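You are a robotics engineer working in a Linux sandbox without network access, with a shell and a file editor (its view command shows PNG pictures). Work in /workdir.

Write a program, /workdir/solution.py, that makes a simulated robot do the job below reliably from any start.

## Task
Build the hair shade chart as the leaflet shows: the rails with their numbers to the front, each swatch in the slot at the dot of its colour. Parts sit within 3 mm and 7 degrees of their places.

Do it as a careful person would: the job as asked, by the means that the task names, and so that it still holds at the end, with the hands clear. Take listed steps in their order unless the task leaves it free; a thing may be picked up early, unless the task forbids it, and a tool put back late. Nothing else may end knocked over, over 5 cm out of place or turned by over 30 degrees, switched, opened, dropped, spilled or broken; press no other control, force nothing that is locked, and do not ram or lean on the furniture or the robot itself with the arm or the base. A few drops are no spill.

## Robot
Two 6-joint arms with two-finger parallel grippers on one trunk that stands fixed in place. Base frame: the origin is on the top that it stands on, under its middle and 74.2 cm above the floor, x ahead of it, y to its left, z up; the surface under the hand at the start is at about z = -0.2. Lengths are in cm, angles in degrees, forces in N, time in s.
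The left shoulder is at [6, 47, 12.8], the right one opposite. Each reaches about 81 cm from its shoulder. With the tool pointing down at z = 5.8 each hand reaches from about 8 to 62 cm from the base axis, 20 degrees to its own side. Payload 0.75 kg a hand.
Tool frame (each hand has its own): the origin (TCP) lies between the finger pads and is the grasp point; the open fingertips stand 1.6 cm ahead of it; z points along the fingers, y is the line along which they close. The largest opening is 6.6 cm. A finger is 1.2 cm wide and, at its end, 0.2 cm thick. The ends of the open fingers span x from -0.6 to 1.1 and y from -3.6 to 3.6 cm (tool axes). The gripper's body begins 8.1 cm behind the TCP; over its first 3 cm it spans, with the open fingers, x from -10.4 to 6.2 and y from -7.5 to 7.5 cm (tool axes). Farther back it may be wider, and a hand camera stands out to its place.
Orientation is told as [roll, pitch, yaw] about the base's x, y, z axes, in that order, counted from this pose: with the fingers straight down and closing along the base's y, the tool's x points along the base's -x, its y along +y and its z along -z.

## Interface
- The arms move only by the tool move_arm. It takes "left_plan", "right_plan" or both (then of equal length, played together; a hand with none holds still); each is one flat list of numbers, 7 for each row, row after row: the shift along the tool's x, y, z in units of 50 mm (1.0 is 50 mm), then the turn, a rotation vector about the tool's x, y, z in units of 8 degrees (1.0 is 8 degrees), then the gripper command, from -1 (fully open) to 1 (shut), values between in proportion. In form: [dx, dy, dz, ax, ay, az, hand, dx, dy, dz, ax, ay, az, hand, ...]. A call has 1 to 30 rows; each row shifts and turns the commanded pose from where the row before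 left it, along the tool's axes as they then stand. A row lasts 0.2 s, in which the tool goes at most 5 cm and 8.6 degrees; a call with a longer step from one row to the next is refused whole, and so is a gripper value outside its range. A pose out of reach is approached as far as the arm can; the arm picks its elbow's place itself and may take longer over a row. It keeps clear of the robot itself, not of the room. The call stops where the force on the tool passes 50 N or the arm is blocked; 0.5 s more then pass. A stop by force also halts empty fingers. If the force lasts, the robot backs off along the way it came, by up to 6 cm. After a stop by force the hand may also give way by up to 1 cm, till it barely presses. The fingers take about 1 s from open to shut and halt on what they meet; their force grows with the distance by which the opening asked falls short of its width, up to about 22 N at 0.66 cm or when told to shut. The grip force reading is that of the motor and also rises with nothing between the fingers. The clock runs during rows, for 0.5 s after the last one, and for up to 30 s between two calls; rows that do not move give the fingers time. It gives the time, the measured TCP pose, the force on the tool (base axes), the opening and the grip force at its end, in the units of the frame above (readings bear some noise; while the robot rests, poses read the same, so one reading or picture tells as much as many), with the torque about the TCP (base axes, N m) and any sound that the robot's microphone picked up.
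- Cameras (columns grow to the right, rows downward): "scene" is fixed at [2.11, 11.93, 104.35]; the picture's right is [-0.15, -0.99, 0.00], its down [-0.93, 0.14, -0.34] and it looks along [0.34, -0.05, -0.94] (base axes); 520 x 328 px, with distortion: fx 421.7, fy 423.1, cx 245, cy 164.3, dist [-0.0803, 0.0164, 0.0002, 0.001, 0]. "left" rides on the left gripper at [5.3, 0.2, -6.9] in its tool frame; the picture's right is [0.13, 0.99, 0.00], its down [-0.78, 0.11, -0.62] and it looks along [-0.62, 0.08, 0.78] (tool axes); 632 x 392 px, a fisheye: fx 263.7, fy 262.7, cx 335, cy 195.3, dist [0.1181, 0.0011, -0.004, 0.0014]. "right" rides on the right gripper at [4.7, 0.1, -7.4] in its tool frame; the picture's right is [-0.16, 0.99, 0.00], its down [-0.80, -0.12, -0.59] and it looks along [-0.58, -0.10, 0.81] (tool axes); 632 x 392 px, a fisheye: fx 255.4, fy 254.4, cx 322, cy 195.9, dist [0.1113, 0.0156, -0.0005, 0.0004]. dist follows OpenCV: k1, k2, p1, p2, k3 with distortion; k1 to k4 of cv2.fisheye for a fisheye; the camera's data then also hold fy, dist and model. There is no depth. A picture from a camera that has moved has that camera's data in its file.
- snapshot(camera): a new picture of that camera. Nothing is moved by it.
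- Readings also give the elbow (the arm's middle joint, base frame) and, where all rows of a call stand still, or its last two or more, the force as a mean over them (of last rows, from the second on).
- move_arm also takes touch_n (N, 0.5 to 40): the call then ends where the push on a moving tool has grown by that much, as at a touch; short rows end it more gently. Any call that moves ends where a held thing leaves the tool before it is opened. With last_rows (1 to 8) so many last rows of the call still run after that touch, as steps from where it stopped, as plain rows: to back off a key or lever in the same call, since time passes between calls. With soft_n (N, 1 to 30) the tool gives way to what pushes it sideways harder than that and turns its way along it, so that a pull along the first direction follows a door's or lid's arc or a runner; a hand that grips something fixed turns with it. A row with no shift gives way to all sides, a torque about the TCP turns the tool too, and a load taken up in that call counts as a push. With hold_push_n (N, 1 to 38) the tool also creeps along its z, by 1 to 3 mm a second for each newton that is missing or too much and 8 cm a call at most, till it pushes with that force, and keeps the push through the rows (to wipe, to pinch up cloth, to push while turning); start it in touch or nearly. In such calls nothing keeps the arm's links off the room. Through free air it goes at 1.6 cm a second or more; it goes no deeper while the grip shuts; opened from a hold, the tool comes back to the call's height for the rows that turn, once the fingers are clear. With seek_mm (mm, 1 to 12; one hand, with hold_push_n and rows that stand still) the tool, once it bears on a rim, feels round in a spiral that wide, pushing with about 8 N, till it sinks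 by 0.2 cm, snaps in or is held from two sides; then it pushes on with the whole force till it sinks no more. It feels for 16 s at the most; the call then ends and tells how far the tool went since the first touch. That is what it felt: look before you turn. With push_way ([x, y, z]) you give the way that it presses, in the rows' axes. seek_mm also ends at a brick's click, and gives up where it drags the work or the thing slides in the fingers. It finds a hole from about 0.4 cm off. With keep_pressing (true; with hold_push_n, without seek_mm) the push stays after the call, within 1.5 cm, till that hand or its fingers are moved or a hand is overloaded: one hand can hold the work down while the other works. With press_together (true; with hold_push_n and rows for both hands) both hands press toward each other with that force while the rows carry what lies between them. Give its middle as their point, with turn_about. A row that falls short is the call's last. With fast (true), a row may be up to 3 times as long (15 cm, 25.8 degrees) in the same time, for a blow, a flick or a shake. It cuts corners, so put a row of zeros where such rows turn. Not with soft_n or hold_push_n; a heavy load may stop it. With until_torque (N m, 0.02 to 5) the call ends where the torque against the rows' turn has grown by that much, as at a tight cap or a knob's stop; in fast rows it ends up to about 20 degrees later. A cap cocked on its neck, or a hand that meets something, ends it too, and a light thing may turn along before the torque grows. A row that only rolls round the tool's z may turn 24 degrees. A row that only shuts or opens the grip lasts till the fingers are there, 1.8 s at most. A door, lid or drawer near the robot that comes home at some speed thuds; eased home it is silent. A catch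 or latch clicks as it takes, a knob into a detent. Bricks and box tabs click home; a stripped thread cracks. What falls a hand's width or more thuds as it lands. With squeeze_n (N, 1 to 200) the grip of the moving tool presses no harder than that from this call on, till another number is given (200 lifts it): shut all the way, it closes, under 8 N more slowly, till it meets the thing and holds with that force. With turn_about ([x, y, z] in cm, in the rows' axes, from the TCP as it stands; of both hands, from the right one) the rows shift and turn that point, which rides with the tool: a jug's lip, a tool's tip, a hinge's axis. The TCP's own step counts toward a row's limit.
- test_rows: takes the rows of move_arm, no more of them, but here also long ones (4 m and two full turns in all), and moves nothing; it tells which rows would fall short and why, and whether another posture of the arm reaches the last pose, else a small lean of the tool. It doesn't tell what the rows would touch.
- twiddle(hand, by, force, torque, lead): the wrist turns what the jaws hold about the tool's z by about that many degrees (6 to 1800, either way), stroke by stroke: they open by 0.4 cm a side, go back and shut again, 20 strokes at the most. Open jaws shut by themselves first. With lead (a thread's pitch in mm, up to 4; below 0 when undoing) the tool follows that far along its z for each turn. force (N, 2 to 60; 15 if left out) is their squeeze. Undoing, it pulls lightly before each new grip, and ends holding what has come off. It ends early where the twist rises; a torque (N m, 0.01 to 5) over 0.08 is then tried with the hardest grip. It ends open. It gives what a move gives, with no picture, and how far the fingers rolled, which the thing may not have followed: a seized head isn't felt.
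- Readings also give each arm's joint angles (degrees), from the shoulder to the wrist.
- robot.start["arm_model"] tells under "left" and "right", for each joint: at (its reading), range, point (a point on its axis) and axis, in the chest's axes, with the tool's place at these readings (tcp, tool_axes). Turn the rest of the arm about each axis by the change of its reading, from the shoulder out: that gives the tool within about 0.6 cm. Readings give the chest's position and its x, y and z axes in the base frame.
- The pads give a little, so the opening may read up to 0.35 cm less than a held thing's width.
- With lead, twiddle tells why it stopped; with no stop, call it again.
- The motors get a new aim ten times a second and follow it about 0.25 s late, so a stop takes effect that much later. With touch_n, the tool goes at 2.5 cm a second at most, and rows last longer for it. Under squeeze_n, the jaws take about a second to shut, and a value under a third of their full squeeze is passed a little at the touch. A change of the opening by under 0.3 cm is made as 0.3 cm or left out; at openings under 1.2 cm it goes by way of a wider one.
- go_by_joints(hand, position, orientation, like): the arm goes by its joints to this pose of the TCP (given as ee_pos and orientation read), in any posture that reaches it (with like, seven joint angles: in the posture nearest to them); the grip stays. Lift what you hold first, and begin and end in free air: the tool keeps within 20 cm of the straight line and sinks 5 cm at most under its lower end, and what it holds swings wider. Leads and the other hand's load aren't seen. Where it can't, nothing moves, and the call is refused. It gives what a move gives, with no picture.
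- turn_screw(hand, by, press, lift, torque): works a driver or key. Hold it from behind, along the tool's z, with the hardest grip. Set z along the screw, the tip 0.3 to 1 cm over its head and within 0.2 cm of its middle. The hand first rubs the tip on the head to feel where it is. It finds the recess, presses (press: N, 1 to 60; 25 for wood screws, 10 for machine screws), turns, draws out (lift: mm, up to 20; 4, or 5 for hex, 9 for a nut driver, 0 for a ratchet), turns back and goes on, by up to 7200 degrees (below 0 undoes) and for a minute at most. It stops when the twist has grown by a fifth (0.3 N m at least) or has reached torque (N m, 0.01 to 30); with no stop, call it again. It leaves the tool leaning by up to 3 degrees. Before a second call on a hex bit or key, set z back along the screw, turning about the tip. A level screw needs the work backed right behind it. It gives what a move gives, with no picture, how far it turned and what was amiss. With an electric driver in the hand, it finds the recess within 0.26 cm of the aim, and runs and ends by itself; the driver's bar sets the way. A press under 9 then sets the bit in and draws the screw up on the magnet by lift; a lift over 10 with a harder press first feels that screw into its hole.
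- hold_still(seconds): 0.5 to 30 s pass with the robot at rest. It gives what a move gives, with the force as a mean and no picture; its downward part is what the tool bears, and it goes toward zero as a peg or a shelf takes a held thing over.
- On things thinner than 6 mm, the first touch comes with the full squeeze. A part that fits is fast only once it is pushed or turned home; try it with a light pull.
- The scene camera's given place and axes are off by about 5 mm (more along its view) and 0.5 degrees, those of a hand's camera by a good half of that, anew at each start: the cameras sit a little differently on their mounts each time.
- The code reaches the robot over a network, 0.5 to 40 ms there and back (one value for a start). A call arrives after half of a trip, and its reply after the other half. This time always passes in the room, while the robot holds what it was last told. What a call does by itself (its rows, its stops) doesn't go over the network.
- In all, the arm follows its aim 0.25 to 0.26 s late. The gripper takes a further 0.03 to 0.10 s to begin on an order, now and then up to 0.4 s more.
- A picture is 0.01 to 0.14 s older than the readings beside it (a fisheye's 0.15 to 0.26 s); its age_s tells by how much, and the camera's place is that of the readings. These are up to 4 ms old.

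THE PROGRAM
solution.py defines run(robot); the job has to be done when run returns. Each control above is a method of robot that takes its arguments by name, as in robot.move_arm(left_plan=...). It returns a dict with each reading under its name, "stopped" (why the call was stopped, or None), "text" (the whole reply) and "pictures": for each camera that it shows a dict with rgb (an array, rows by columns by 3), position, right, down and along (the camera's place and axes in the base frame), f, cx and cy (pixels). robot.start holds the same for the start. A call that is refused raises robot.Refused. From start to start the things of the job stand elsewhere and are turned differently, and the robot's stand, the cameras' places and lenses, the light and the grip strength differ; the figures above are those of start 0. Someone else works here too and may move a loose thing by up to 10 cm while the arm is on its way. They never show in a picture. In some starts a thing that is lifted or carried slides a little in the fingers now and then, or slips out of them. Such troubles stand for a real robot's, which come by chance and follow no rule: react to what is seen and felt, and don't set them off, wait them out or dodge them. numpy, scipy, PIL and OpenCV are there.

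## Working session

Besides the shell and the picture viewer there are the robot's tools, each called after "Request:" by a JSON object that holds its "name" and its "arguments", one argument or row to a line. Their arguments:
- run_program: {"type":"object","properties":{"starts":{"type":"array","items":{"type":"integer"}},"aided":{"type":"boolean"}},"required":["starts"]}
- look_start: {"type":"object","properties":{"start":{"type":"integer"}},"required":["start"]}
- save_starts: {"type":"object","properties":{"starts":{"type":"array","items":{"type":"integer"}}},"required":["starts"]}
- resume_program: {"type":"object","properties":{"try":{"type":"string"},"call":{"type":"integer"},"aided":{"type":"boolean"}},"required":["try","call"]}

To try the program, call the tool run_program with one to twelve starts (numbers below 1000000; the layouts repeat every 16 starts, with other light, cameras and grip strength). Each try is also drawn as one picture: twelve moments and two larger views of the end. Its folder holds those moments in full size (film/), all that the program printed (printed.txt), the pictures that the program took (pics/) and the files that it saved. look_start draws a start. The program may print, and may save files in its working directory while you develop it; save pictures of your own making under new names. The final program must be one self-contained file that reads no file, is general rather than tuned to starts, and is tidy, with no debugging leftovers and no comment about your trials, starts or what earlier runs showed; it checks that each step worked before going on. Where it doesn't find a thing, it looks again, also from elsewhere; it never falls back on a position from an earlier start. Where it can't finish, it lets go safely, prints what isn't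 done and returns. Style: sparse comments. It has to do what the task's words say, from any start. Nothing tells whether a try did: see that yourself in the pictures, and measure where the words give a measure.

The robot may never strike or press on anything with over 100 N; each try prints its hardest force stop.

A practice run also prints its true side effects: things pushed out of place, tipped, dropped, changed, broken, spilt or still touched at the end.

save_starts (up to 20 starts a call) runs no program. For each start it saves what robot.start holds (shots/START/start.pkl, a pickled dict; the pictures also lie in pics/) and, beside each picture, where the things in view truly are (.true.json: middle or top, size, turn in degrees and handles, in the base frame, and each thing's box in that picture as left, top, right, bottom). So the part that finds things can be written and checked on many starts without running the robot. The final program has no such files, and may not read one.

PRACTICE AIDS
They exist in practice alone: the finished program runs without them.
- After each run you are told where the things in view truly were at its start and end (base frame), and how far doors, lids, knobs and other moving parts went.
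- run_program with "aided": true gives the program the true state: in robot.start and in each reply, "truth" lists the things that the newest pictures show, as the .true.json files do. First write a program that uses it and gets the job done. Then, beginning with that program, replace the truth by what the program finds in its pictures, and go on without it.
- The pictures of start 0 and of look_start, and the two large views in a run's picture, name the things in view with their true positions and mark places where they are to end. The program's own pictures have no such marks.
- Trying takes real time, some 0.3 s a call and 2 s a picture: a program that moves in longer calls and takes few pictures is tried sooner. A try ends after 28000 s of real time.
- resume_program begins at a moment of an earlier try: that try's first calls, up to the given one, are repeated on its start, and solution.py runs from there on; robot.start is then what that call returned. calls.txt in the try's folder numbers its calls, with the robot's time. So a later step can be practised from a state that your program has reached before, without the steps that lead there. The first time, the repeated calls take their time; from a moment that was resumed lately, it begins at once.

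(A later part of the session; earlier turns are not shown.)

```bash
cd /workdir && cat src/40_world.py src/50_arm.py
```

```text
# ---------------------------------------------------------------- what is known of the things

RESTING, RACKED, UNSETTLED = spread(0.12, 0.01, 0.1, 3), spread(0.04, 0.01, 0.1, 0.4), spread(0.12, 0.3, 1.5, 1.5)


class Filter:
    """Mean and covariance of everything that is estimated."""

    def __init__(self):
        self.x, self.P = np.zeros(0), np.zeros((0, 0))

    def add(self, sigma):
        n, m = len(self.x), len(sigma)
        self.x, self.P = np.pad(self.x, (0, m)), np.pad(self.P, (0, m))
        block = np.arange(n, n + m)
        self.renew(block, sigma)
        return block

    def renew(self, block, sigma, kept=0.0):
        self.x[block] *= kept
        self.P[block] *= kept
        self.P[:, block] *= kept
        self.P[block, block] += (1 - kept ** 2) * np.square(sigma)

    def jacobian(self, function, block):
        """How the pose that a function gives moves, as a twist in the chart frame, with the state."""
        A, back = np.zeros((6, len(self.x))), inv(function())
        for i in block:
            self.x[i] += 1e-6
            D = function() @ back
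            self.x[i] -= 1e-6
            A[:, i] = np.r_[D[:3, 3], D[2, 1], D[0, 2], D[1, 0]] * 1e6
        return A

    def explain(self, A, P, twist):
        """Moves the state so as to account for a twist, and returns the covariance that this leaves of P."""
        gain = P @ A.T @ np.linalg.inv(A @ P @ A.T + 1e-10 * np.eye(6))
        self.x += gain @ twist
        return P - gain @ A @ P

    def observe(self, A, miss, sigma):
        gain = self.P @ A.T @ np.linalg.inv(A @ self.P @ A.T + np.diag(np.square(sigma)))
        self.x += gain @ miss
        self.P -= gain @ A @ self.P

    def solve(self, prior, measured):
        """One Gauss-Newton step on pairs of edges and their Jacobians; returns the covariance after it."""
        H = sum((A.T @ e.information @ A for e, A in measured), 0 * self.P)
        P = np.linalg.solve(np.eye(len(self.x)) + self.P @ H, self.P)
        self.x = prior + P @ (sum(A.T @ e.pull for e, A in measured) + H @ (self.x - prior))
        return (P + P.T) / 2


class Thing:
    """A part. Its pose counts from the hand that holds it, if one does."""

    def __init__(self, state, name, shape, parent=None, seat=None, shades=()):
        self.state, self.name, self.shape, self.block = state, name, shape, state.add(np.zeros(6))
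        self.parent, self.seat, self.shades, self.colours, self.failed_grips = parent, seat, list(shades), [], []
        self.rest = self.holder = None
        self.mounted = self.searched = False
        self.match, self.seen, self.last = 0, 0, np.array([0, -28 if shape is SWATCH else 28])

    def local(self):
        return self.rest @ from_twist(self.state.x[self.block])

    def pose(self):
        return self.holder.hand() @ self.local() if self.holder else self.local()

    def home(self):
        return self.parent.pose() @ shift(self.seat)

    def put(self, T, sigma):
        self.rest, self.holder = T, None
        self.state.renew(self.block, sigma)

    def lose(self):
        if self.rest is not None:
            self.last = self.pose()[:2, 3]
        self.rest, self.holder, self.mounted, self.searched = None, None, False, False

    def pass_to(self, holder):
        T, before, F = self.pose(), self.jacobian(), np.eye(len(self.state.x))
        self.rest, self.holder = inv(holder.hand()) @ T if holder else T, holder
        F[self.block] += adjoint(inv(T)) @ (before - self.jacobian())
        self.state.P = F @ self.state.P @ F.T

    def clamp(self, grip):
        """Shut pads hold the grip's frame midway between them and square to them."""
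        T = self.local() @ grip
        A = adjoint(shift(-T[:3, 3])) @ self.state.jacobian(self.local, self.block)
        self.state.observe(A[[1, 5]], [-T[1, 3], T[0, 0] / T[1, 0]], (0.04, 0.3 * DEG))

    def jacobian(self):
        return self.state.jacobian(self.pose, np.r_[self.block, self.holder.block] if self.holder else self.block)


class World:
    """The chart frame. It keeps the kit's nominal size, so the robot is scaled in it."""

    def __init__(self, robot):
        self.robot, self.state, self.origin = robot, Filter(), np.eye(4)
        self.block = self.state.add(np.r_[spread(1.5, 0.6, 0.05, 3), 0.025])
        self.arms = self.left, self.right = [Arm(self, name) for name in ('left', 'right')]
        self.bench, self.stand = Thing(self.state, 'bench', BENCH), Thing(self.state, 'stand', STAND)
        self.bench.put(np.eye(4), np.zeros(6))
        self.stand.put(np.eye(4), spread(0.03, 0, 0, 0.1))
        self.sign = Thing(self.state, 'header sign', SIGN, self.stand, GROOVE - GROOVE_DEPTH * EZ)
        self.rails = [Thing(self.state, name + ' rail', RAIL, self.stand, ((i - 1) * STEP_PITCH, 0, STEP_TOPS[i] + 0.07),
                            [dot for dot, _ in SHADES[name].values()]) for i, name in enumerate(SHADES)]
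        self.rows = [[Thing(self.state, name + ' swatch', SWATCH, rail, None, [tuft]) for name, (_, tuft) in shades.items()]
                     for rail, shades in zip(self.rails, SHADES.values())]
        self.swatches = sum(self.rows, [])
        self.things = [self.bench, self.stand, self.sign] + self.rails + self.swatches

    def scale(self):
        return 1.035 + self.state.x[self.block[6]]

    def base(self):
        return from_twist(self.state.x[self.block[:6]]) @ scaled(self.origin, self.scale())

    def from_base(self, T):
        return self.base() @ scaled(T, self.scale())

    def to_base(self, T):
        return scaled(inv(self.base()) @ T, 1 / self.scale())

    def other(self, arm):
        return self.left if arm is self.right else self.right

    def known(self):
        return [thing for thing in self.things if thing.rest is not None]

    def placed(self, but=()):
        return [(thing.shape, thing.pose()) for thing in self.known() if thing not in but]

    def family(self, parent):
        return [parent] + [kin for t in self.known() if t.mounted and t.parent is parent for kin in self.family(t)]

    def loosen(self, things, sigma, frame):
        """Allows for a common movement of some things, told in a frame of the chart."""
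        A = np.vstack([adjoint(inv(thing.pose()) @ frame) * sigma for thing in things])
        block = np.concatenate([thing.block for thing in things])
        self.state.P[np.ix_(block, block)] += A @ A.T

    def memory(self):
        return self.origin, self.state.x.copy(), self.state.P.copy(), [(t.rest, t.match, t.seen) for t in self.things]

    def recall(self, memory):
        self.origin, self.state.x[:], self.state.P[:], things = memory
        for thing, values in zip(self.things, things):
            thing.rest, thing.match, thing.seen = values

    def look(self, arm, *doubts):
        """Takes a picture. For each doubt, it also tries whether that thing has moved by that spread in that frame."""
        view = arm.snapshot()
        before, chart = self.memory(), self.family(self.stand)
        self.fuse(view, arm)
        for thing, sigma, frame in doubts:
            if thing.seen > 10 and thing.match < 0.82:
                plain, match, edges = self.memory(), thing.match, view.edges
                self.recall(before)
                self.loosen(chart if thing in chart else [thing], sigma, frame)
                loose = self.memory()
                self.fuse(view, arm)
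                if thing.match > max(match + 0.12, 0.5):
                    before = loose
                else:
                    self.recall(plain)
                    view.camera, view.edges = arm.camera(), edges
        return view

    def fuse(self, view, arm):
        """Updates the state from a picture, and notes for each thing how well it matched.

        A further picture from a hand that has not moved tells nothing new about the parts that lie about.
        """
        state, prior, other = self.state, self.state.x.copy(), self.other(arm)

        def sight(things):
            view.camera = arm.camera()
            view.screens = arm.parts(arm.hand())[:1] + other.parts(other.hand())
            return dict(zip(things, visible_edges(view, [(t.shape, t.pose()) for t in things], self.placed(things))))

        for thing in self.things:
            thing.match = thing.seen = 0
        known = self.things[:2] + [t for t in self.known()[2:] if view.fresh or t.holder or t.mounted]
        camera = state.jacobian(arm.camera, arm.block)
        edges, jacobians, P = sight(known), {thing: thing.jacobian() - camera for thing in known}, state.P
        for group in [[t for t in known if not t.holder], self.family(self.stand)] + [[t] for t in known[2:]]:
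            A, left = jacobians[group[0]], P
            for part in (1, 0.3):
                shown = [edges[t].project(t.pose()) for t in group if edges[t]]
                twist = lock_on(shown, part ** 2 * A @ P @ A.T)
                left = state.explain(A, P, twist)
                if twist.any():
                    edges.update(sight(group))
            P = left
        edges = {thing: e for thing, e in edges.items() if e}
        for reach in (4, 3, 2.5, 2):
            for thing, e in edges.items():
                e.project(thing.pose()).measure(reach)
                thing.match, thing.seen = e.found / e.expected, e.expected
            P = state.solve(prior, [(e, jacobians[thing]) for thing, e in edges.items() if thing.match > 0.35])
            view.camera = arm.camera()
        state.P, view.edges = P, edges
        for thing in self.known():
            thing.rest = thing.local()
            state.x[thing.block] = 0


# ---------------------------------------------------------------- the arms

REACH = 59.4
WOBBLE = np.array([0.025, 0.025, 0.04, 0.04, 0.04, 0.05]) * DEG


class Chain:
    """An arm's kinematics in the base frame. Joints: waist, shoulder, elbow, forearm, wrist, twist."""

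    def __init__(self, start, name):
        model = start['arm_model'][name]
        shoulder, elbow, wrist = np.array(model['point'])[[1, 3, 5]]
        self.shoulder = shoulder @ np.array(start['chest axes']) + start['chest position']
        self.upper, self.fore = np.linalg.norm(elbow - shoulder), np.linalg.norm(wrist - elbow)
        self.wrist = np.array(model['tool_axes']) @ (wrist - model['tcp'])

    def forward(self, q):
        upper = about_z(q[0]) @ about_y(q[1])
        fore = upper @ about_y(q[2])
        R = fore @ about_z(q[3]) @ about_y(q[4]) @ about_z(q[5])
        return pose(R, self.shoulder + self.upper * upper[:, 2] + self.fore * fore[:, 2] - R @ self.wrist)

    def inverse(self, T):
        v, a, b = apply(T, self.wrist) - self.shoulder, self.upper, self.fore
        waist, elbow = np.arctan2(v[1], v[0]), np.arccos(np.clip((v @ v - a * a - b * b) / (2 * a * b), -1, 1))
        shoulder = np.arctan2(np.hypot(v[0], v[1]), v[2]) - np.arctan2(b * np.sin(elbow), a + b * np.cos(elbow))
        R = (about_z(waist) @ about_y(shoulder + elbow)).T @ T[:3, :3]
        return np.array([waist, shoulder, elbow, np.arctan2(R[1, 2], R[0, 2]), np.arccos(np.clip(R[2, 2], -1, 1)),
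                         np.arctan2(R[2, 1], -R[2, 0])])

    def stretch(self, T):
        return np.linalg.norm(apply(T, self.wrist) - self.shoulder)

    def within_reach(self, T):
        out = apply(T, self.wrist) - self.shoulder
        return shift(unit(out * (1, 1, 0)) * min(0, np.sqrt((REACH + 0.35) ** 2 - out[2] ** 2) - np.hypot(*out[:2]))) @ T

    def line(self, first, last, speed):
        """Joint angles, row by row, along a straight way that starts and ends gently."""
        start, end = self.forward(first), self.within_reach(self.forward(last))
        last = self.inverse(end)
        n = int(max(np.linalg.norm((end - start)[:3, 3]), np.linalg.norm(last - first) / 2 / DEG) / speed) + 3
        return [self.inverse(self.within_reach(pose(self.forward(first + t * (last - first))[:3, :3],
                                                    (start + t * (end - start))[:3, 3])))
                for t in (1 - np.cos(np.linspace(0, np.pi, n)[1:])) / 2]


def read_pose(position, orientation):
    return pose(Rotation.from_euler('xyz', orientation, degrees=True).as_matrix(), position) @ DOWN


class Arm:
    """Moves a hand to poses of the chart frame, allowing for the errors and the friction of its joints."""

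    def __init__(self, world, name):
        self.world, self.robot, self.state, self.name = world, world.robot, world.state, name
        self.side = 1 if name == 'left' else -1
        self.chain = Chain(self.robot.start, name)
        self.offsets = self.state.add(np.array([1.0, 0.5, 0.6, 2.5, 2.0, 2.2]) * DEG)
        self.wobble = self.state.add(WOBBLE)
        self.bracket = self.state.add(spread(0.25, 0.42, 0.25, 0.25))
        self.block = np.r_[world.block, self.offsets, self.wobble, self.bracket]
        self.grip, self.shapes, self.moved = -1.0, {}, True
        self.aim, angles = self.readings(self.robot.start)
        self.q = self.chain.inverse(self.aim)
        self.zero, self.mount = self.q - angles, inv(self.aim) @ View(self.robot.start['pictures'][name]).read
        self.note(self.robot.start)

    def readings(self, reply):
        angles = np.array(reply[self.name + '_joint angles'])[[0, 1, 3, 4, 5, 6]] * DEG
        return (read_pose(reply[self.name + '_ee_pos'], reply[self.name + '_orientation']),
                angles * [-self.side, 1, 1, -self.side, 1, -self.side])

    def note(self, reply):
        """Takes in a reply. Pose and joint angles are both rounded, and together they tell more than each."""
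        self.gap, self.force = reply[self.name + '_finger_gap'], np.array(reply[self.name + '_wrist_force'])
        T, angles = self.readings(reply)
        q = self.chain.inverse(T)
        J = np.array([to_twist(inv(T) @ self.chain.forward(q + 1e-5 * e)) for e in np.eye(6)]) * 1e5
        J[:, :3] *= 0.1 * DEG / 0.01
        self.joints = q + np.linalg.solve(J @ J.T + np.eye(6), angles + self.zero - q)
        self.read(self.joints)
        self.moved = True

    def read(self, q):
        self.state.renew(self.wobble, WOBBLE, np.exp(-np.abs(q - self.q).max() / (20 * DEG)))
        self.q = q

    def hand(self, q=None):
        x = self.state.x
        return self.world.from_base(self.chain.forward((self.q if q is None else q) + x[self.offsets] + x[self.wobble]))

    def joints_for(self, T):
        return self.chain.inverse(self.world.to_base(T)) - self.state.x[self.offsets] - self.state.x[self.wobble]

    def tips(self):
        return self.hand() @ shift(TIP * self.world.scale())

    def camera(self):
        return self.hand() @ scaled(self.mount @ from_twist(self.state.x[self.bracket]), self.world.scale())

    def parts(self, hand, gap=None):
        """The shapes of the fingers and of the rest of the hand, at a pose."""
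        key = round(20 * (self.gap if gap is None else gap)) / 20, round(self.world.scale(), 2)
        if key not in self.shapes:
            self.shapes[key] = finger_shape(*key), body_shape(self.mount[:3, 3], key[1])
        return [(shape, hand) for shape in self.shapes[key]]

    def snapshot(self):
        time.sleep(0.3)
        view = View(self.robot.snapshot(camera=self.name)['pictures'][self.name])
        self.read(self.chain.inverse(view.read @ inv(self.mount)))
        view.fresh, self.moved = self.moved, False
        view.mask_fingers(*self.parts(inv(self.camera()) @ self.hand())[0])
        return view

    def sight_fingers(self, views):
        """Finds the camera's place on the hand from the fingers, which stay dark in the brightest of many pictures."""
        view, state = self.snapshot(), self.state
        view.rgb = np.max([v.rgb for v in views + [view]], 0)
        rows, prior = finger_shape(self.gap, self.world.scale()).rows, state.x.copy()
        view.camera, edges = self.camera(), Edges(view, rows)
        A = -state.jacobian(self.camera, self.bracket)
        state.explain(A, state.P, lock_on([edges.project(self.hand())], A @ state.P @ A.T))
        for reach in (6, 4, 3, 2):
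            view.camera = self.camera()
            P = state.solve(prior, [(edges.project(self.hand()).measure(reach), A)])
        if edges.found > 0.5 * edges.expected:
            state.P = P
        else:
            state.x = prior
        return edges

    def play(self, q):
        """Middle and half width of the band in which each joint's command moves while friction holds the joint."""
        load = 0.55 * np.sin(q[1]) + 0.45 * np.sin(q[1] + q[2])
        return (DEG * np.array([0, 0.3 - 1.85 * load, -0.55, 0, -0.17, 0]),
                DEG * np.array([0.29, 0.09 + 0.77 * load, 0.45, 0.08, 0.1, 0.26]))

    def jump(self, position):
        goal = read_pose(position, (0, 0, 0))
        try:
            self.note(self.robot.go_by_joints(hand=self.name, position=list(position), orientation=[0, 0, 0]))
            self.aim = goal
        except self.robot.Refused:
            self.send([goal])

    def send(self, aims, **options):
        """Commands these poses of the base frame, one a row where the steps allow it."""
        rows = []
        for aim in aims + aims[-1:]:
            step = to_twist(inv(self.aim) @ aim)
            for left in range(int(max(np.linalg.norm(step[:3]) / 4.8, np.linalg.norm(step[3:]) / 8 / DEG)) + 1, 0, -1):
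                step = to_twist(inv(self.aim) @ aim) / left
                self.aim = self.aim @ from_twist(step)
                rows += [*np.round(step[:3] / 5, 7), *np.round(step[3:] / DEG / 8, 7), self.grip]
        for i in range(0, len(rows), 210):
            reply = self.robot.move_arm(**{self.name + '_plan': [float(v) for v in rows[i:i + 210]]}, **options)
            self.note(reply)
            if reply['stopped']:
                self.settle(0)
                raise Setback(reply['stopped'])

    def settle(self, slack):
        """Takes the command, which drifts and is not told, to lie at this place in each joint's band."""
        self.aim = self.chain.forward(self.joints + self.play(self.joints)[0] + slack)

    def path(self, goals, speed, first):
        path = [first]
        for goal in goals:
            goal = self.world.from_base(self.chain.within_reach(self.world.to_base(goal)))
            path += self.chain.line(path[-1], self.joints_for(goal), speed)
        return path

    def go(self, *goals, speed=2.5, free=True):
        """Moves straight from pose to pose, at so many cm a row. In free air the outcome corrects the next move."""
        chain, path, aims = self.chain, self.path(goals, speed, self.joints), []
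        slack = chain.inverse(self.aim) - path[0] - self.play(path[0])[0]
        for before, q in zip(path, path[1:]):
            middle, half = self.play(q)
            slack = np.clip(slack + 15 * (q - before), -half, half)
            aims.append(chain.forward(q + middle + slack))
        self.send(aims, **({'touch_n': 22} if speed < 0.6 else {}))
        if free and self.force[2] > 14:
            raise Setback('the hand is blocked')
        if free:
            self.settle(slack)

    def set_gap(self, gap):
        """Sets the opening that the next rows ask for."""
        self.grip = float(np.clip(1 - gap / self.world.scale() / 3.3, -1, 1))

    def open(self, gap):
        self.set_gap(gap)
        self.send([self.aim])
```

```bash
cd /workdir && cat src/60_find.py src/70_plan.py
```

```text
# ---------------------------------------------------------------- finding the things

# Colour of each shade's dot and of its tuft, by rail from the front to the back.
SHADES = {
    'natural': {'black': ((51, 44, 44), (13, 13, 14)), 'brown': ((112, 70, 50), (48, 28, 19)),
                'gold': ((197, 143, 70), (93, 60, 20)), 'beige': ((220, 188, 149), (131, 107, 77)),
                'white': ((235, 222, 211), (139, 134, 128))},
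    'warm': {'red': ((188, 49, 55), (89, 13, 16)), 'orange': ((232, 117, 55), (124, 43, 12)),
             'yellow': ((241, 209, 78), (134, 106, 16)), 'pink': ((238, 143, 181), (145, 68, 97)),
             'cream': ((238, 222, 187), (134, 120, 89))},
    'cool': {'purple': ((134, 69, 168), (48, 18, 75)), 'blue': ((65, 101, 191), (16, 28, 87)),
             'teal': ((53, 176, 177), (10, 79, 83)), 'green': ((88, 168, 78), (23, 75, 21)),
             'grey': ((176, 171, 173), (74, 75, 79))}}


def least_match(shape):
    """A rail also matches fairly well where it is off by one slot."""
    return 0.48 if shape is SWATCH else 0.72


def viewpoint(x, y, z, yaw=0, pitch=0):
    return shift((x, y, z)) @ turn(EZ, yaw) @ turn(EY, pitch) @ DOWN


def find_stand(world, arm):
    """Sets the chart frame on the large dark patch that the stand's edges fit."""
    view = arm.snapshot()
    bright = np.clip(cv2.blur(view.rgb.mean(2), (3, 3)) / np.percentile(view.rgb, 75), 0.2, 0.55)
    inside = [(x, y, z) for x, z in ((-6, 1.3), (-3.5, 1.3), (0, 3.3), (4, 5.3), (8, 6.8)) for y in range(-11, 12, 2)]
    around = [(-9.5, y, 0) for y in range(-12, 13, 2)] + [(x, y, 0) for x in range(-7, 4, 2) for y in (-14.3, 14.3)]
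    places = flat_poses(np.arange(20, 48, 0.8), np.arange(-18, 22, 0.8), np.arange(-24, 25, 3))
    T, merit = (inv(view.read) @ places)[:, :3], 0
    for points, sign in ((inside, -1), (around, 1)):
        for point in points:
            at = view.pixel(view.project(T @ (*point, world.scale())))
            merit += sign * np.where(view.beside_fingers[at], bright[at], 0.375) / len(points)
    before = world.memory()
    trials = [(0.5, before)]
    for place in distinct(places, merit, 2.0, 4):
        world.recall(before)
        world.origin = inv(shift(0.4 * EZ) @ place)
        world.fuse(view, arm)
        trials.append((world.stand.match, world.memory()))
    world.recall(max(trials, key=lambda trial: trial[0])[1])
    return world.stand.match > 0.5


def flat_poses(xs, ys, yaws):
    poses = np.array([turn(EZ, yaw) for yaw in yaws])[None].repeat(len(xs) * len(ys), 0)
    poses[:, :, :2, 3] += np.array(list(product(xs, ys)))[:, None]
    return poses.reshape(-1, 4, 4)


def fallen_poses(shape, poses, ground):
    """These flat poses, raised and tilted till the shape lies on the things of the ground with its middle lowest."""
    def cells(P):
        return np.clip(4 * (P[..., :2] + 64), 0, 511).astype(np.int32)

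    relief, fallen = np.zeros((512, 512), np.float32), []
    for P in sorted((apply(T, frame) for other, T in ground for frame in other.frames), key=lambda P: P[:, 2].max()):
        cv2.fillConvexPoly(relief, cv2.convexHull(cells(P)), P[:, 2].max())
    xs, ys = (np.linspace(0.15 - half, half - 0.15, int(3 * half) + 1) for half in shape.frames[0].max(0)[:2])
    slopes = np.tan(np.arange(-40, 41, 10) * DEG), np.tan(np.arange(-28, 29, 2) * DEG)
    for flat in np.array_split(poses, len(poses) // 400 + 1):
        at = cells(np.array(list(product(xs, ys, [0], [1]))) @ flat.transpose(0, 2, 1))
        height = relief[at[..., 1], at[..., 0]].reshape(-1, 1, len(xs), len(ys))
        height = (height - np.outer(slopes[0], xs)[..., None]).max(2, keepdims=True)
        height = (height - np.outer(slopes[1], ys)).max(3).reshape(len(flat), -1)
        angles = np.arctan(np.array(list(product(*slopes)))[height.argmin(1)]) * (-1, 1)
        lying = flat.copy()
        lying[:, :3, :3], lying[:, 2, 3] = flat[:, :3, :3] @ Rotation.from_euler('yx', angles).as_matrix(), height.min(1)
        fallen.append(lying[(0.3 < lying[:, 2, 3]) & (lying[:, 2, 3] < 9)])
    return np.vstack(fallen)


def distinct(poses, merit, apart, count):
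    """The best poses, no two of them alike."""
    poses, kept = poses[np.argsort(-merit)[:200 * count]], []
    while len(poses) and len(kept) < count:
        kept.append(poses[0])
        change = poses - poses[0]
        poses = poses[(np.linalg.norm(change[:, :3, 3], axis=1) > apart) | (np.abs(change[:, :3, :3]).max((1, 2)) > 1.2)]
    return np.array(kept)


def likeness(shape, poses, views, tolerance, share=1.0):
    """How well the pictures' edges fit the shape at each pose, to within so many cm."""
    rows = shape.rows[RANDOM.random(len(shape.rows)) < share]
    good, total = np.zeros((2, len(poses)))
    for view, part in product(views, np.array_split(np.arange(len(poses)), len(poses) // 400 + 1)):
        T = inv(view.camera) @ poses[part]
        i, k = np.nonzero(facing(rows, -np.einsum('nij,ni->nj', T[:, :3, :3], T[:, :3, 3])))
        P = np.einsum('nij,nj->ni', T[i, :3, :3], rows[k, :3]) + T[i, :3, 3]
        uv = view.project(P)
        ok = view.beside_fingers[view.pixel(uv)]
        i, k, P, uv = i[ok], k[ok], P[ok], uv[ok]
        tangent, inward = (view.project(P + 0.1 * np.einsum('nij,nj->ni', T[i, :3, :3], rows[k, c:c + 3])) - uv
                           for c in (3, 6))
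        d = view.chamfer(uv, across(tangent, inward), rows[k, 15])
        d /= np.maximum(1.8, tolerance * view.focal[0] / np.linalg.norm(P, axis=1))
        weight = np.minimum(np.linalg.norm(tangent, axis=1) * 2.5, 1)
        good[part] += np.bincount(i, weight / (1 + d ** 2), len(part))
        total[part] += np.bincount(i, weight, len(part))
    return good / (total + 15 * share)


def improve(shape, poses, views, sigma, tries=14):
    """Lets each pose climb to the best fit near it; the moves are about the shape's middle."""
    middle, n = shape.frames[0].mean(0), len(poses)
    for size in 0.7 ** np.arange(6):
        moves = RANDOM.normal(size=(n * tries, 6)) * sigma * size
        moves[::tries] = 0
        trials = poses.repeat(tries, 0)
        turned = trials[:, :3, :3] @ Rotation.from_rotvec(moves[:, 3:]).as_matrix()
        trials[:, :3, 3] += moves[:, :3] + (trials[:, :3, :3] - turned) @ middle
        trials[:, :3, :3] = turned
        merit = likeness(shape, trials, views, sigma[0] * size).reshape(n, tries)
        poses = trials[np.arange(n) * tries + merit.argmax(1)]
    return poses, merit.max(1)


def fit(shape, T, views, screens, sigma):
    """Refines a pose in pictures whose cameras are known; also tells which part of its edges was found."""
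    first, edges = T, [e for view in views for e in visible_edges(view, [(shape, T)], screens) if e]
    for reach in (4, 3, 2, 2):
        A, moved = adjoint(T), to_twist(inv(first) @ T)
        for e in edges:
            e.project(T).measure(reach)
        H = sum((A.T @ e.information @ A for e in edges), np.diag(sigma ** -2.0))
        T = T @ from_twist(np.linalg.solve(H, sum(A.T @ e.pull for e in edges) - moved / sigma ** 2))
    return T, sum(e.found for e in edges) / (sum(e.expected for e in edges) + 8)


def outside(points, planes):
    """About how far each point lies outside a convex solid."""
    return (points @ planes[:, :3].T + planes[:, 3]).max(-1)


def overlap(a, A, b, B):
    inner = apply(inv(B) @ A, np.vstack([0.7 * frame + 0.3 * frame.mean(0) for frame in a.frames]))
    return any(outside(inner, planes).min() < 0 for planes in b.solids)


def scan(shape, poses, views, screens, sigma, count):
    """Poses within sigma of these that the pictures bear out, with their match, the best first and none overlapping."""
    poses = distinct(poses, likeness(shape, poses, views, 1.2 * sigma[0], 0.35), 3 * sigma[0], 12 + 8 * count)
    poses = distinct(*improve(shape, poses, views, sigma, 10 + 60 // count), 4 * sigma[0], 6 + 2 * count)
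    found = []
    for T, match in sorted((fit(shape, T, views, screens, sigma + RESTING) for T in poses), key=lambda f: -f[1]):
        if not any(overlap(shape, T, shape, other) for other, _ in found):
            found.append((T, match))
    return found


def hues(colours, whole_set):
    """Colours told against the mean of their whole set, which takes out the exposure and the colour cast."""
    logs = np.log(colours / np.mean(whole_set, (0, 1)) + 0.15)
    return logs - 0.8 * logs.mean(2, keepdims=True)


def colour_of(T, points, normals, views, screens):
    samples = []
    for view in views:
        shown = (unit(apply(inv(T), view.camera[:3, 3]) - points) * normals).sum(1) > 0.28
        samples.extend(colours_at(view, apply(T, points[shown]), screens))
    return np.median(samples, 0) if samples else np.full(3, 100.0)


def dot(centre):
    return centre + np.array(list(product((-0.15, 0.15), (-0.15, 0.15), [0]))), EZ


def identify(world, kind, found, views):
    """Tells by their colours which of the missing rails or swatches were found."""
    shape, missing = kind[0].shape, [thing for thing in kind if thing.rest is None]
    if shape is RAIL:
        patches = [dot((DOT_X, y, z)) for _, y, z in SLOTS]
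    else:
        patches = [[v.reshape(-1, 3) for v in tuft_surface(np.arange(24)[:, None] * np.pi / 12, np.linspace(4.7, 6.7, 6))]]
    screens = world.placed() + [(shape, T) for T in found]
    seen = [[colour_of(T, *patch, views, screens) for patch in patches] for T in found]
    wanted = hues([t.shades for t in missing], [t.shades for t in kind])
    costs = ((wanted[:, None, :, None] - hues(seen, [t.colours for t in kind if t.colours] or seen)[:, None]) ** 2).sum(4)
    totals = [[c[linear_sum_assignment(c)].sum() for c in row] for row in costs]
    for i, j in zip(*linear_sum_assignment(totals)):
        pocket = [shift(p) for p in POCKETS if near(shape, found[j], shift(p))]
        missing[i].put(*((pocket[0], RACKED) if pocket else (found[j], RESTING)))
        if shape is RAIL and not missing[i].colours:
            for swatch, slot in zip(world.rows[kind.index(missing[i])], linear_sum_assignment(costs[i, j])[1]):
                swatch.seat = SLOTS[slot] - SLOT_DEPTH * EZ
        missing[i].colours = seen[j]


def likely_poses(shape, lo, hi, ground):
    """A grid of poses in a region, and its coarseness. With the ground given, the part may have fallen onto it."""
    if shape is SWATCH:
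        step, yaw_step, yaws = 0.6, 30, [-45, 0, 45, 90] if ground else [0]
    elif shape is SIGN:
        step, yaw_step, yaws = 1, 4, np.r_[-32:33:4]
    else:
        step, yaw_step, yaws = 1, 4, np.r_[0:360:4] if ground else np.r_[-32:33:4, 148:213:4]
    poses = flat_poses(np.arange(lo[0], hi[0], step), np.arange(lo[1], hi[1], step), yaws)
    sigma = spread(step / 2, 0.02, 0.2, yaw_step / 2)
    if ground and shape is not SWATCH:
        poses = np.vstack([poses, fallen_poses(shape, poses, ground)])
        sigma += (0, 0, 0.4, 3 * DEG, 8 * DEG, 0)
    if ground and shape is SIGN:
        poses = np.vstack([poses @ turn(EY, lean) for lean in range(-40, 41, 8)])
    return poses, sigma


def find(world, kind, views, lo, hi, ground=None):
    """Looks in a region for the missing ones of these like parts, and tells whether none is left."""
    shape, count = kind[0].shape, sum(thing.rest is None for thing in kind)
    poses, sigma = likely_poses(shape, lo, hi, ground)
    taken = [(other.shape, other.pose()) for other in kind + [world.stand] if other.rest is not None]
    found = [T for T, match in scan(shape, poses, views, world.placed(), sigma, count)
             if match > min(least_match(shape), 0.62) and tilt_of(T) < 50
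             and not any(overlap(shape, T, *other) for other in taken)][:count]
    if found and shape is SIGN:
        world.sign.put(found[0], RESTING)
    elif found:
        identify(world, kind, found, views)
    return len(found) == count


def locate(world, thing, rest, views):
    """Finds how a part lies that should have come to rest at this pose, and its match. It is lost if it is not near."""
    shape, screens = thing.shape, world.placed([thing])
    raised = np.array([shift(z * EZ) @ rest for z in np.linspace(0, 2, 30)])
    trials = [fit(shape, T, views, screens, UNSETTLED)
              for T in [rest, *distinct(*improve(shape, raised, views, spread(0.6, 0.5, 4, 4)), 0.25, 6)]]
    T, match = max(trials, key=lambda trial: trial[1] + 0.08 * near(shape, trial[0], rest))
    thing.put(T, UNSETTLED / 3)
    thing.mounted = near(shape, T, thing.home())
    if match < least_match(shape) - 0.1:
        thing.lose()
    return match


def near(shape, T, seat):
    """Whether a part is down in its seat, where it may lean a little."""
    off = apply(inv(seat) @ T, shape.frames[0]) - shape.frames[0]
    return abs(off[:, 2].mean()) < 0.32 and (np.abs(off) < (0.9, 0.7, 0.5)).all()
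# ---------------------------------------------------------------- planning


class Solids:
    """Shapes at their poses, for telling how near they come to others."""

    def __init__(self, placed):
        self.points = [apply(T, frame) for shape, T in placed for frame in shape.frames]
        self.planes = [planes @ inv(T) for shape, T in placed for planes in shape.solids]
        self.lo, self.hi = np.array([(P.min(0), P.max(0)) for P in self.points]).transpose(1, 0, 2)

    def room(self, placed, most=1.2):
        other = Solids(placed)
        gaps = np.maximum(self.lo[:, None] - other.hi, other.lo - self.hi[:, None]).max(2)
        for i, j in zip(*np.nonzero(gaps < most)):
            if gaps[i, j] < most:
                pairs = (self.points[i], other.planes[j]), (other.points[j], self.planes[i])
                most = min(most, max(gaps[i, j], min(outside(*pair).min() for pair in pairs)))
        return most


class Hold:
    """A way to hold a part. In the grip's frame the fingers close along x and lean along y, away from their arm.

    The camera rides on the arm's side if camera is 1, and on the other one if it is -1.
    """

    def __init__(self, grip, width, spare, lean, camera, cost):
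        self.grip, self.width, self.gap, self.lean, self.camera, self.cost = grip, width, width + spare, lean, camera, cost

    def hand(self, arm, T):
        return (T @ self.grip @ turn(EX, -arm.side * self.lean) @ turn(EZ, -90 * arm.side * self.camera) @ DOWN
                @ shift(-TIP * arm.world.scale()))

    def depth(self, shape):
        """How far the fingertips reach below the part's top."""
        return np.vstack(shape.frames)[:, 2].max() - self.grip[2, 3]


def holds_for(shape):
    if shape is SIGN:
        return [Hold(shift((0, y, SIGN_HEIGHT - 2)), 2 * SIGN_HALF, 2.0, lean, camera, abs(lean - 5) / 15 + y / 3 - camera / 2)
                for y, lean, camera in product((0, 2, 4, 6), (0, 10, 18, 25, 32, 40), (1, -1))]
    if shape is RAIL:
        wall = SLOTS[0, 0] - SLOT_HALF + RAIL_HALF
        ways = list(product((0, SLOTS[1, 1]), (0, 6, 12, 20), (1, -1)))
        return ([Hold(shift((0, y, 0.7)), 2 * RAIL_HALF, 0.8, lean, camera, lean / 15 + y / 2 - camera / 2)
                 for y, lean, camera in ways]
                + [Hold(shift((wall / 2 - RAIL_HALF, y - lean / 90, 0.85 + lean / 70)), wall, 0.8, lean, camera,
                        lean / 10 + y / 2 - camera / 2) for y, lean, camera in ways])
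    return [Hold(shift(z * EZ), 2 * FOOT_HALF[0], spare, lean, camera, abs(lean - 10) / 20 + z / 2 - spare - camera)
            for z, spare, lean, camera in product((2.1, 4.6), (1.0, 0.6), (-10, 0, 10, 18, 25, 32), (1, -1))]


class Fit:
    """How a kind of part goes home.

    Slanted by a roll and a pitch, it lands with its first lead point near the mouth, is drawn to a stop and is then
    levelled, keeping one of the rolls. The mouth lies rim above the seat.
    """

    def __init__(self, leads, rim, slant, rolls, landing, stop, swing, aim):
        self.leads, self.rim, self.slant, self.rolls = np.array(leads), rim, slant, rolls
        self.landing, self.stop, self.swing, self.aim = np.array(landing), np.array(stop), swing, aim

    def pose(self, home, aside, height, slant):
        lead = self.leads[0]
        return home @ shift(lead + (*aside, self.rim + height)) @ turn(EY, -slant[0]) @ turn(EX, slant[1]) @ shift(-lead)

    def depth(self, roll):
        return min(self.rim - 0.25, 0.1 + 5 / (roll + 1))

    def miss(self, thing):
        """Where the lead points are, counted from their mouths."""
        return apply(inv(thing.home()) @ thing.pose(), self.leads) - self.leads - self.rim * EZ


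def fit_of(shape, arm):
    s = arm.side
    if shape is SIGN:
        return Fit([-10 * s * EY, 10 * s * EY], GROOVE_DEPTH, (0, 4 * s), (0,), (0, 0.7 * s), (0, -0.25 * s), 0.12, 0.05)
    if shape is RAIL:
        return Fit([-PEG_Y * s * EY, PEG_Y * s * EY], 1.42, (0, 3 * s), (0, 3, 6), (0, 0), (0, 0), 0.1, 0.08)
    return Fit([(-FOOT_HALF[0], FOOT_HALF[1] * s, 0)], SLOT_DEPTH, (8, -6 * s), (0, 3, 5, 7, 9), (0.3, -0.35 * s),
               (-0.3, 0.3 * s), 0, 0.15)


def reaches(arm, hand):
    q = arm.joints_for(hand)
    return (arm.chain.stretch(arm.chain.forward(q)) < REACH and abs(q[5]) < 168 * DEG and 15 * DEG < q[4] < 122 * DEG
            and abs(q[3]) < 100 * DEG)


def approach_cost(arm, shape, hold, poses, obstacles):
    """How tight it is for the hand at these poses of a part and on the way up from the first."""
    hands = [hold.hand(arm, T) for T in poses + [poses[0] @ shift(z * EZ) for z in (1.2, 2.5, hold.depth(shape) + 1.5)]]
    if not all(reaches(arm, hand) for hand in hands):
        return np.inf
    room = obstacles.room(sum((arm.parts(hand, hold.gap) for hand in hands), []), 0.5)
    stretched = max(0, arm.chain.stretch(arm.world.to_base(hands[len(poses) - 1])) - REACH + (2.5 if shape is SIGN else 1))
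    return 25 * (0.5 - room) ** 2 + 30 * max(0, 0.05 - room) + stretched ** 2


class Plan:
    def __init__(self, cost, arm=None, hold=None, spot=None, roll=0):
        self.cost, self.arm, self.hold, self.spot, self.roll = cost, arm, hold, spot, roll


def plan_carry(world, arm, thing, source, spot=None):
    """The best way for an arm to bring a part from a pose to its home, or else to a spot on the mat."""
    obstacles, best, ends = Solids(world.placed([thing])), Plan(np.inf), [(0, [spot])]
    if spot is None:
        fit, home = fit_of(thing.shape, arm), thing.home()
        ends = [(roll, [fit.pose(home, (0, 0), -fit.depth(roll), (roll, 0)),
                        fit.pose(home, fit.landing, -0.3, (max(roll, fit.slant[0]), fit.slant[1]))]) for roll in fit.rolls]
    for hold in sorted(holds_for(thing.shape), key=lambda hold: hold.cost):
        if hold.cost >= best.cost:
            break
        failures = sum(np.allclose(grip, hold.grip, atol=0.4) for grip in thing.failed_grips)
        first = hold.cost + failures + approach_cost(arm, thing.shape, hold, [source], obstacles)
        for roll, poses in ends:
            if first + roll / 5 < best.cost:
                cost = first + roll / 5 + approach_cost(arm, thing.shape, hold, poses, obstacles)
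                best = min(best, Plan(cost, arm, hold, spot, roll), key=lambda plan: plan.cost)
    return best


def free_spots(world, thing, places):
    obstacles = Solids(world.placed([thing]))
    return [spot for spot in (shift((x, y, 0)) for x, y in places) if obstacles.room([(thing.shape, spot)]) > 1]


def plan_step(world, thing):
    """The next carry for a part: home if an arm can do that well, or else to a spot for the other arm."""
    source = thing.pose()
    arms = [arm for arm in world.arms if arm.side * source[1, 3] > -13]
    best = min((plan_carry(world, arm, thing, source) for arm in arms), key=lambda plan: plan.cost)
    if best.cost > 3.5 and thing.shape is SWATCH:
        for spot in free_spots(world, thing, product([-11.5], (-2, -8, 4)))[:1]:
            plan = min((plan_carry(world, arm, thing, source, spot) for arm in arms), key=lambda plan: plan.cost)
            plan.cost += 3.5 + min(plan_carry(world, arm, thing, spot).cost for arm in world.arms)
            best = min(best, plan, key=lambda plan: plan.cost)
    return best


def raised(hand, height):
    return shift(max(0, height - apply(hand, TIP)[2]) * EZ) @ hand


def route(world, arm, goal):
    """The stops of a low way to a pose on which the hand and its load keep clear of everything."""
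    start, other = arm.hand(), world.other(arm)
    load = [thing for thing in world.things if thing.holder is arm]
    obstacles, tried = Solids(world.placed(load) + other.parts(other.hand())), []
    for height in np.arange(min(max(apply(start, TIP)[2], apply(goal, TIP)[2]), 21), 27, 2.5):
        for via in ((), (-3, 14 * arm.side), (-2, 27 * arm.side)):
            stops = [raised(start, height), raised(goal, height)]
            if via:
                stops[1:1] = [pose(stop[:3, :3], (*via, stop[2, 3])) for stop in stops]
            path = arm.path(stops[1:], 2.0, arm.joints_for(stops[0]))
            room = obstacles.room([part for hand in map(arm.hand, path) for part in
                                   arm.parts(hand) + [(thing.shape, hand @ thing.local()) for thing in load]])
            if room > 1:
                return stops + [goal]
            tried.append((room, stops))
    return max(tried, key=lambda trial: trial[0])[1] + [goal]
```

```bash
cd /workdir && cat src/75_look.py src/80_job.py
```

```text
# ---------------------------------------------------------------- looking around

SHOVED = spread(0.4, 0, 0, 1.5)


def travel(world, arm, goal):
    arm.go(*route(world, arm, goal))


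def park(world, arm):
    """Brings an idle hand to the post from which it watches the stand."""
    goal = viewpoint(-13, 22 * arm.side, 14, -52 * arm.side, -25)
    if np.linalg.norm((goal - arm.hand())[:3, 3]) > 3:
        travel(world, arm, goal)
        arm.open(7)


def tour(world, arm, stops):
    views = []
    for stop in stops:
        travel(world, arm, viewpoint(*stop))
        if arm.gap < 6:
            arm.open(7)
        views.append(world.look(arm, (world.stand, SHOVED, world.stand.pose())))
    return views


def survey(world):
    """Finds everything and, on the way, the errors of both arms."""
    left, right = world.arms
    right.jump((24, -30, 26))
    for x, y in ((27, 7), (22, 14), (24, 1), (32, 12)):
        left.jump((x, y, 25))
        if find_stand(world, left):
            break
    else:
        raise Setback('the stand was not found')
    for arm, kinds, stops in (
            (left, [([world.sign], (0, 18), (24, 40)), (world.rails, (-18, 20), (14, 39))],
             [(-6, 12, 22, -30), (-2, 14, 21, -80), (0, 31, 21, -90), (-8, 32, 20, -40), (-12, 29, 19), (-3, 24, 21, 10)]),
            (right, [(world.swatches, (-17, -48), (17, -12))],
             [(-8, -18, 23, 20), (-2, -16, 19, 80), (0, -32, 20, 85), (-9, -36, 18, 30), (-12, -28, 18),
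              (-4, -23, 19, -15), (2, -30, 19)])):
        views = tour(world, arm, stops)
        arm.sight_fingers(views)
        more = [(x, y * arm.side, 18, -yaw * arm.side) for x, y, yaw in
                ((3, 34, 50), (-9, 22, -20), (-14, 33, 15), (5, 23, 10), (-5, 38, 70), (-5, 29, 0))]
        for kind, lo, hi in kinds:
            while not find(world, kind, views[2:][-6:], lo, hi) and more:
                for thing in kind:
                    thing.rest, thing.colours = None, []
                views += tour(world, arm, [more.pop() for _ in range(3)])


def gone(world, views):
    """The loose parts that these pictures do not show where they were."""
    def support(thing):
        edges = [view.edges[thing] for view in views if thing in view.edges]
        return (sum(e.found for e in edges) + 12) / (sum(e.expected for e in edges) + 15)
    return [thing for thing in world.known()[2:] if not thing.mounted and support(thing) < 0.42]


def found_at_home(world, thing, views):
    """Whether a part that was lost close to its place is seen in it or on it."""
    if thing.seat is not None and thing.parent.rest is not None and np.linalg.norm(thing.last - thing.home()[:2, 3]) < 6:
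        if locate(world, thing, thing.home(), views) < 0.8 and not thing.mounted:
            thing.lose()
    return thing.rest is not None


def search(world, thing):
    """Looks for a lost part: round the place where it was last, and then all over the mat."""
    kind = [other for other in world.things if other.shape is thing.shape]
    wider = sorted(((-4, -22), (-2, -36), (-11, -5), (-11, 12), (0, 29)), key=lambda p: np.linalg.norm(p - thing.last))
    for focus in np.array([thing.last, *wider]):
        arm = world.left if focus[1] > 4 else world.right
        park(world, world.other(arm))
        stops = [(*np.clip(focus + ahead * about_z(yaw * DEG)[:2, 0], (-15, -44), (9, 44)), 21, yaw)
                 for yaw, ahead in np.array([(0, -7), (0, 3), (40, -2), (80, -7), (80, 3)]) * (-arm.side, 1)]
        views = tour(world, arm, stops)
        ground, doubted = world.placed(), {other: other.pose() for other in gone(world, views)}
        for other in doubted:
            other.lose()
        if not found_at_home(world, thing, views):
            find(world, kind, views, focus - 14, focus + 14, ground)
        for other, T in doubted.items():
            if other.rest is None:
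                locate(world, other, T, views)
        if thing.rest is not None:
            return


# ---------------------------------------------------------------- handling

NUDGED = spread(0.15, 0.02, 1.5, 3)
SLID = np.array([0.04, 0.01, 0.04, 0.7 * DEG, 2.5 * DEG, 0.2 * DEG])


def bring(thing, *poses, speed=0.5, free=True):
    thing.holder.go(*[T @ inv(thing.local()) for T in poses], speed=speed, free=free)


def rise(arm, height):
    arm.go(shift(height * EZ) @ arm.hand(), speed=0.8)


def holding(arm, hold):
    return abs(arm.gap * arm.world.scale() + 0.1 - hold.width) < 0.15 + 0.15 * hold.width


def watch(world, thing, hold, both=False):
    """Sees, from that hand or from both, how the part lies in the fingers now."""
    arm = thing.holder
    if not holding(arm, hold):
        raise Setback('it slipped from the fingers')
    world.loosen([thing], SLID, arm.tips())
    for eye in (world.other(arm), arm) if both else (arm,):
        world.look(eye, (thing.parent, SHOVED, world.stand.pose()), (thing, SLID * (20, 1, 15, 3, 6, 1), arm.tips()))


def take(world, plan, thing):
    arm, hold = plan.arm, plan.hold
    depth = hold.depth(thing.shape)
    arm.set_gap(hold.gap + 1)
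    travel(world, arm, hold.hand(arm, thing.pose() @ shift((depth + 1.5) * EZ)))
    world.loosen([thing], spread(0.12, 0.01, 0.1, 1.2), thing.pose())
    moved = gone(world, [world.look(arm, (thing, 3 * NUDGED, thing.pose()))])
    if thing.match < least_match(thing.shape) and thing not in moved:
        moved.append(thing)
    for other in moved:
        other.lose()
    if moved:
        raise Setback(f'the {moved[0].name} is not where it was')
    arm.set_gap(hold.gap)
    for height in (depth + 0.4, min(0.6 * depth, 1), 0):
        arm.go(hold.hand(arm, thing.pose() @ shift(height * EZ)), speed=0.5)
    arm.open(0)
    if not holding(arm, hold):
        thing.lose()
        raise Setback('the fingers missed it')
    world.loosen([thing], NUDGED, shift(thing.pose()[:3, 3]))
    world.look(arm)
    thing.pass_to(arm)
    thing.clamp(hold.grip)


def lift(world, plan, thing):
    arm, source = plan.arm, thing.pose()
    try:
        bring(thing, shift(2.8 * EZ) @ source)
    except Setback:
        bring(thing, shift(2.8 * EZ) @ source, speed=0.25)
    if arm.force[2] < -12:
        bring(thing, source, free=False)
        arm.open(plan.hold.gap)
        raise Setback('it is stuck')
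    watch(world, thing, plan.hold)


def release(world, plan, thing, rest):
    """Lets go of a part that should come to rest at this pose, withdraws the hand and sees from two sides if it did."""
    arm, depth = plan.arm, plan.hold.depth(thing.shape)
    arm.open(plan.hold.gap)
    thing.put(rest, UNSETTLED)
    rise(arm, depth + 1.5)
    locate(world, thing, rest, [world.look(arm), world.look(world.other(arm))])


def set_down(world, plan, thing):
    travel(world, plan.arm, shift(2 * EZ) @ plan.spot @ inv(thing.local()))
    watch(world, thing, plan.hold)
    bring(thing, shift(0.5 * EZ) @ plan.spot)
    for press in (0.08, 0.2):
        bring(thing, shift(-press * EZ) @ plan.spot, speed=0.2, free=False)
        if (thing.pose() - plan.spot)[2, 3] < 0.15:
            break
    release(world, plan, thing, plan.spot)


def swinging(thing, first, last, reach):
    """Poses from first to last between which the wrist swings the part to and fro along x."""
    arm, poses = thing.holder, []
    wrist = apply(inv(thing.local()), arm.chain.wrist * arm.world.scale())
    for i in range(6 if reach else 0):
        swing = turn(EY, (-1) ** i * reach / wrist[2] / DEG)
        poses.append(first @ from_twist(to_twist(inv(first) @ last) * (i + 1) / 6) @ shift(wrist) @ swing @ shift(-wrist))
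    return poses + [last]


def engage(world, plan, thing, fit, attempt):
    """One go at getting all the lead points through their mouths."""
    slant, depth = (max(plan.roll, fit.slant[0]), fit.slant[1]), fit.depth(plan.roll)
    swing, long = fit.swing * min(1 + attempt / 2, 2), len(fit.leads) > 1
    landing, stop = min(1 + attempt / 4, 1.5) * np.array([fit.landing, fit.stop])

    def at(aside, height, tilt=slant):
        return fit.pose(thing.home(), aside, height, tilt)

    def push(*poses, speed):
        bring(thing, *poses, speed=speed, free=False)
        world.loosen(world.family(world.stand), spread(0.06, 0, 0, 0.25), world.stand.pose())
        world.loosen(world.family(thing.parent), spread(0.02, 0, 0, 0.1), thing.parent.pose())

    for height in (0.6, 0.4, 0.3, 0.25):
        bring(thing, at(landing, height))
        off = np.abs(fit.miss(thing)[0, :2] - landing).max()
        if off < fit.aim:
            break
    if off > 0.45:
        return False
    dip = swinging(thing, at(landing, 0.2), at(landing, -0.3), swing)
    for further in (1, 1.7, 2.2):
        push(*dip, at(stop * further, -0.55), at(stop / 2, -0.8), speed=0.2)
        if long:
            watch(world, thing, plan.hold, thing is world.sign)
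        miss, dip = fit.miss(thing)[0], []
        if miss[2] > -0.08:
            return False
        if miss[2] < -0.4 and not (long and miss[:2] @ unit(stop) < -0.08):
            break
    for _ in range(2):
        aside = np.clip(fit.miss(thing)[0, :2], -np.abs(stop), np.abs(stop))
        push(*swinging(thing, thing.pose(), at(aside, -depth, (plan.roll, 0)), swing), speed=0.4)
        watch(world, thing, plan.hold, thing is world.sign or attempt > 0)
        least = -fit.miss(thing)[:, 2].max()
        if not 0.33 < least < depth - 0.4:
            break
    return least > 0.33 and (np.abs(fit.miss(thing)[:, :2]) < (0.5, 0.7)).all()


def insert(world, plan, thing):
    arm, fit = plan.arm, fit_of(thing.shape, plan.arm)

    def above():
        return fit.pose(thing.home(), fit.landing, 1.3, (max(plan.roll, fit.slant[0]), fit.slant[1]))

    travel(world, arm, above() @ inv(thing.local()))
    for attempt in range(10 if thing is world.sign else 5):
        watch(world, thing, plan.hold, thing is world.sign or attempt > 0)
        if thing.shape is SWATCH and tilt_of(inv(arm.hand()) @ plan.hold.hand(arm, thing.pose())) > 15:
            raise Setback('it has turned in the fingers')
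        try:
            if engage(world, plan, thing, fit, attempt):
                break
        except Setback:
            if not holding(arm, plan.hold):
                raise
        bring(thing, shift(max(0, 0.6 - fit.miss(thing)[:, 2].min()) * EZ) @ thing.pose(), above())
    else:
        raise Setback('it does not go in')
    release(world, plan, thing, thing.home())


def let_go(world, plan, thing, source):
    """Frees the hand after a setback. A part that it still holds is put down first, on a free spot or where it was."""
    arm, hold = plan.arm, plan.hold
    if thing.holder and holding(arm, hold):
        places = product([-11.5], range(-32, 30, 6)) if thing.shape is SWATCH else product(range(-10, 9, 2), [29])
        obstacles = Solids(world.placed([thing]))
        plan.spot = min(free_spots(world, thing, places), default=source,
                        key=lambda spot: approach_cost(arm, thing.shape, hold, [spot], obstacles) + abs(spot[1, 3]) / 20)
        with suppress(Setback):
            rise(arm, 2)
            set_down(world, plan, thing)
            return thing.lose()
    with suppress(Setback):
        arm.open(max(hold.gap, arm.gap + 0.6))
    if thing.holder:
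        thing.lose()
    rise(arm, 6)


def carry(world, plan, thing):
    source = thing.pose()
    park(world, world.other(plan.arm))
    try:
        take(world, plan, thing)
        lift(world, plan, thing)
        (insert if plan.spot is None else set_down)(world, plan, thing)
    except Setback:
        if thing.rest is not None and (not thing.holder or holding(plan.arm, plan.hold)):
            thing.failed_grips.append(plan.hold.grip)
        let_go(world, plan, thing, source)
        raise


# ---------------------------------------------------------------- the job

def install(world, thing):
    thing.searched = False
    for _ in range(7):
        if thing.mounted or thing.parent not in world.family(world.stand):
            return
        try:
            for lost in world.things:
                if lost.rest is None and not lost.searched:
                    search(world, lost)
                    lost.searched = True
            plan = Plan(np.inf) if thing.rest is None else plan_step(world, thing)
            if plan.cost > 60:
                return
            carry(world, plan, thing)
        except Setback as setback:
            print(f'{thing.name}: {setback}')


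def fill(world, row):
    """Fills a rail outwards from where the right arm's reach ends, so that no swatch is in a camera's way."""
    row, far = sorted(row, key=lambda swatch: -swatch.seat[1]), []
    while row and row[0].rest is not None and plan_step(world, row[0]).spot is not None:
        far.insert(0, row.pop(0))
    for swatch in far + row:
        install(world, swatch)


def inspect(world):
    """Checks from four sides that every part still sits in its place."""
    views = []
    for arm in world.arms:
        park(world, arm)
    for arm in world.arms:
        views += tour(world, arm, [(-6, 7 * arm.side, 21, -20 * arm.side, -5)])
        park(world, arm)
        views.append(world.look(arm))
    for thing in world.family(world.stand)[1:]:
        if thing.parent.rest is not None:
            locate(world, thing, thing.home(), views)


def build(world):
    survey(world)
    for _ in range(3):
        for thing in [world.sign] + world.rails:
            install(world, thing)
        for rail, row in zip(world.rails[::-1], world.rows[::-1]):
            fill(world, [swatch for swatch in row if rail.mounted and not swatch.mounted])
        done = world.family(world.stand)
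        inspect(world)
        if world.family(world.stand) == done:
            break


def run(robot):
    world = World(robot)
    try:
        build(world)
    except (Setback, robot.Refused) as setback:
        print(f'Stopped: {setback}')
        for arm in world.arms:
            with suppress(Setback, robot.Refused):
                arm.go(raised(arm.hand(), 20))
    left = [thing.name for thing in world.things[2:] if thing not in world.family(world.stand)]
    print('Not in place: ' + ', '.join(left) if left else 'The chart is complete.')
```

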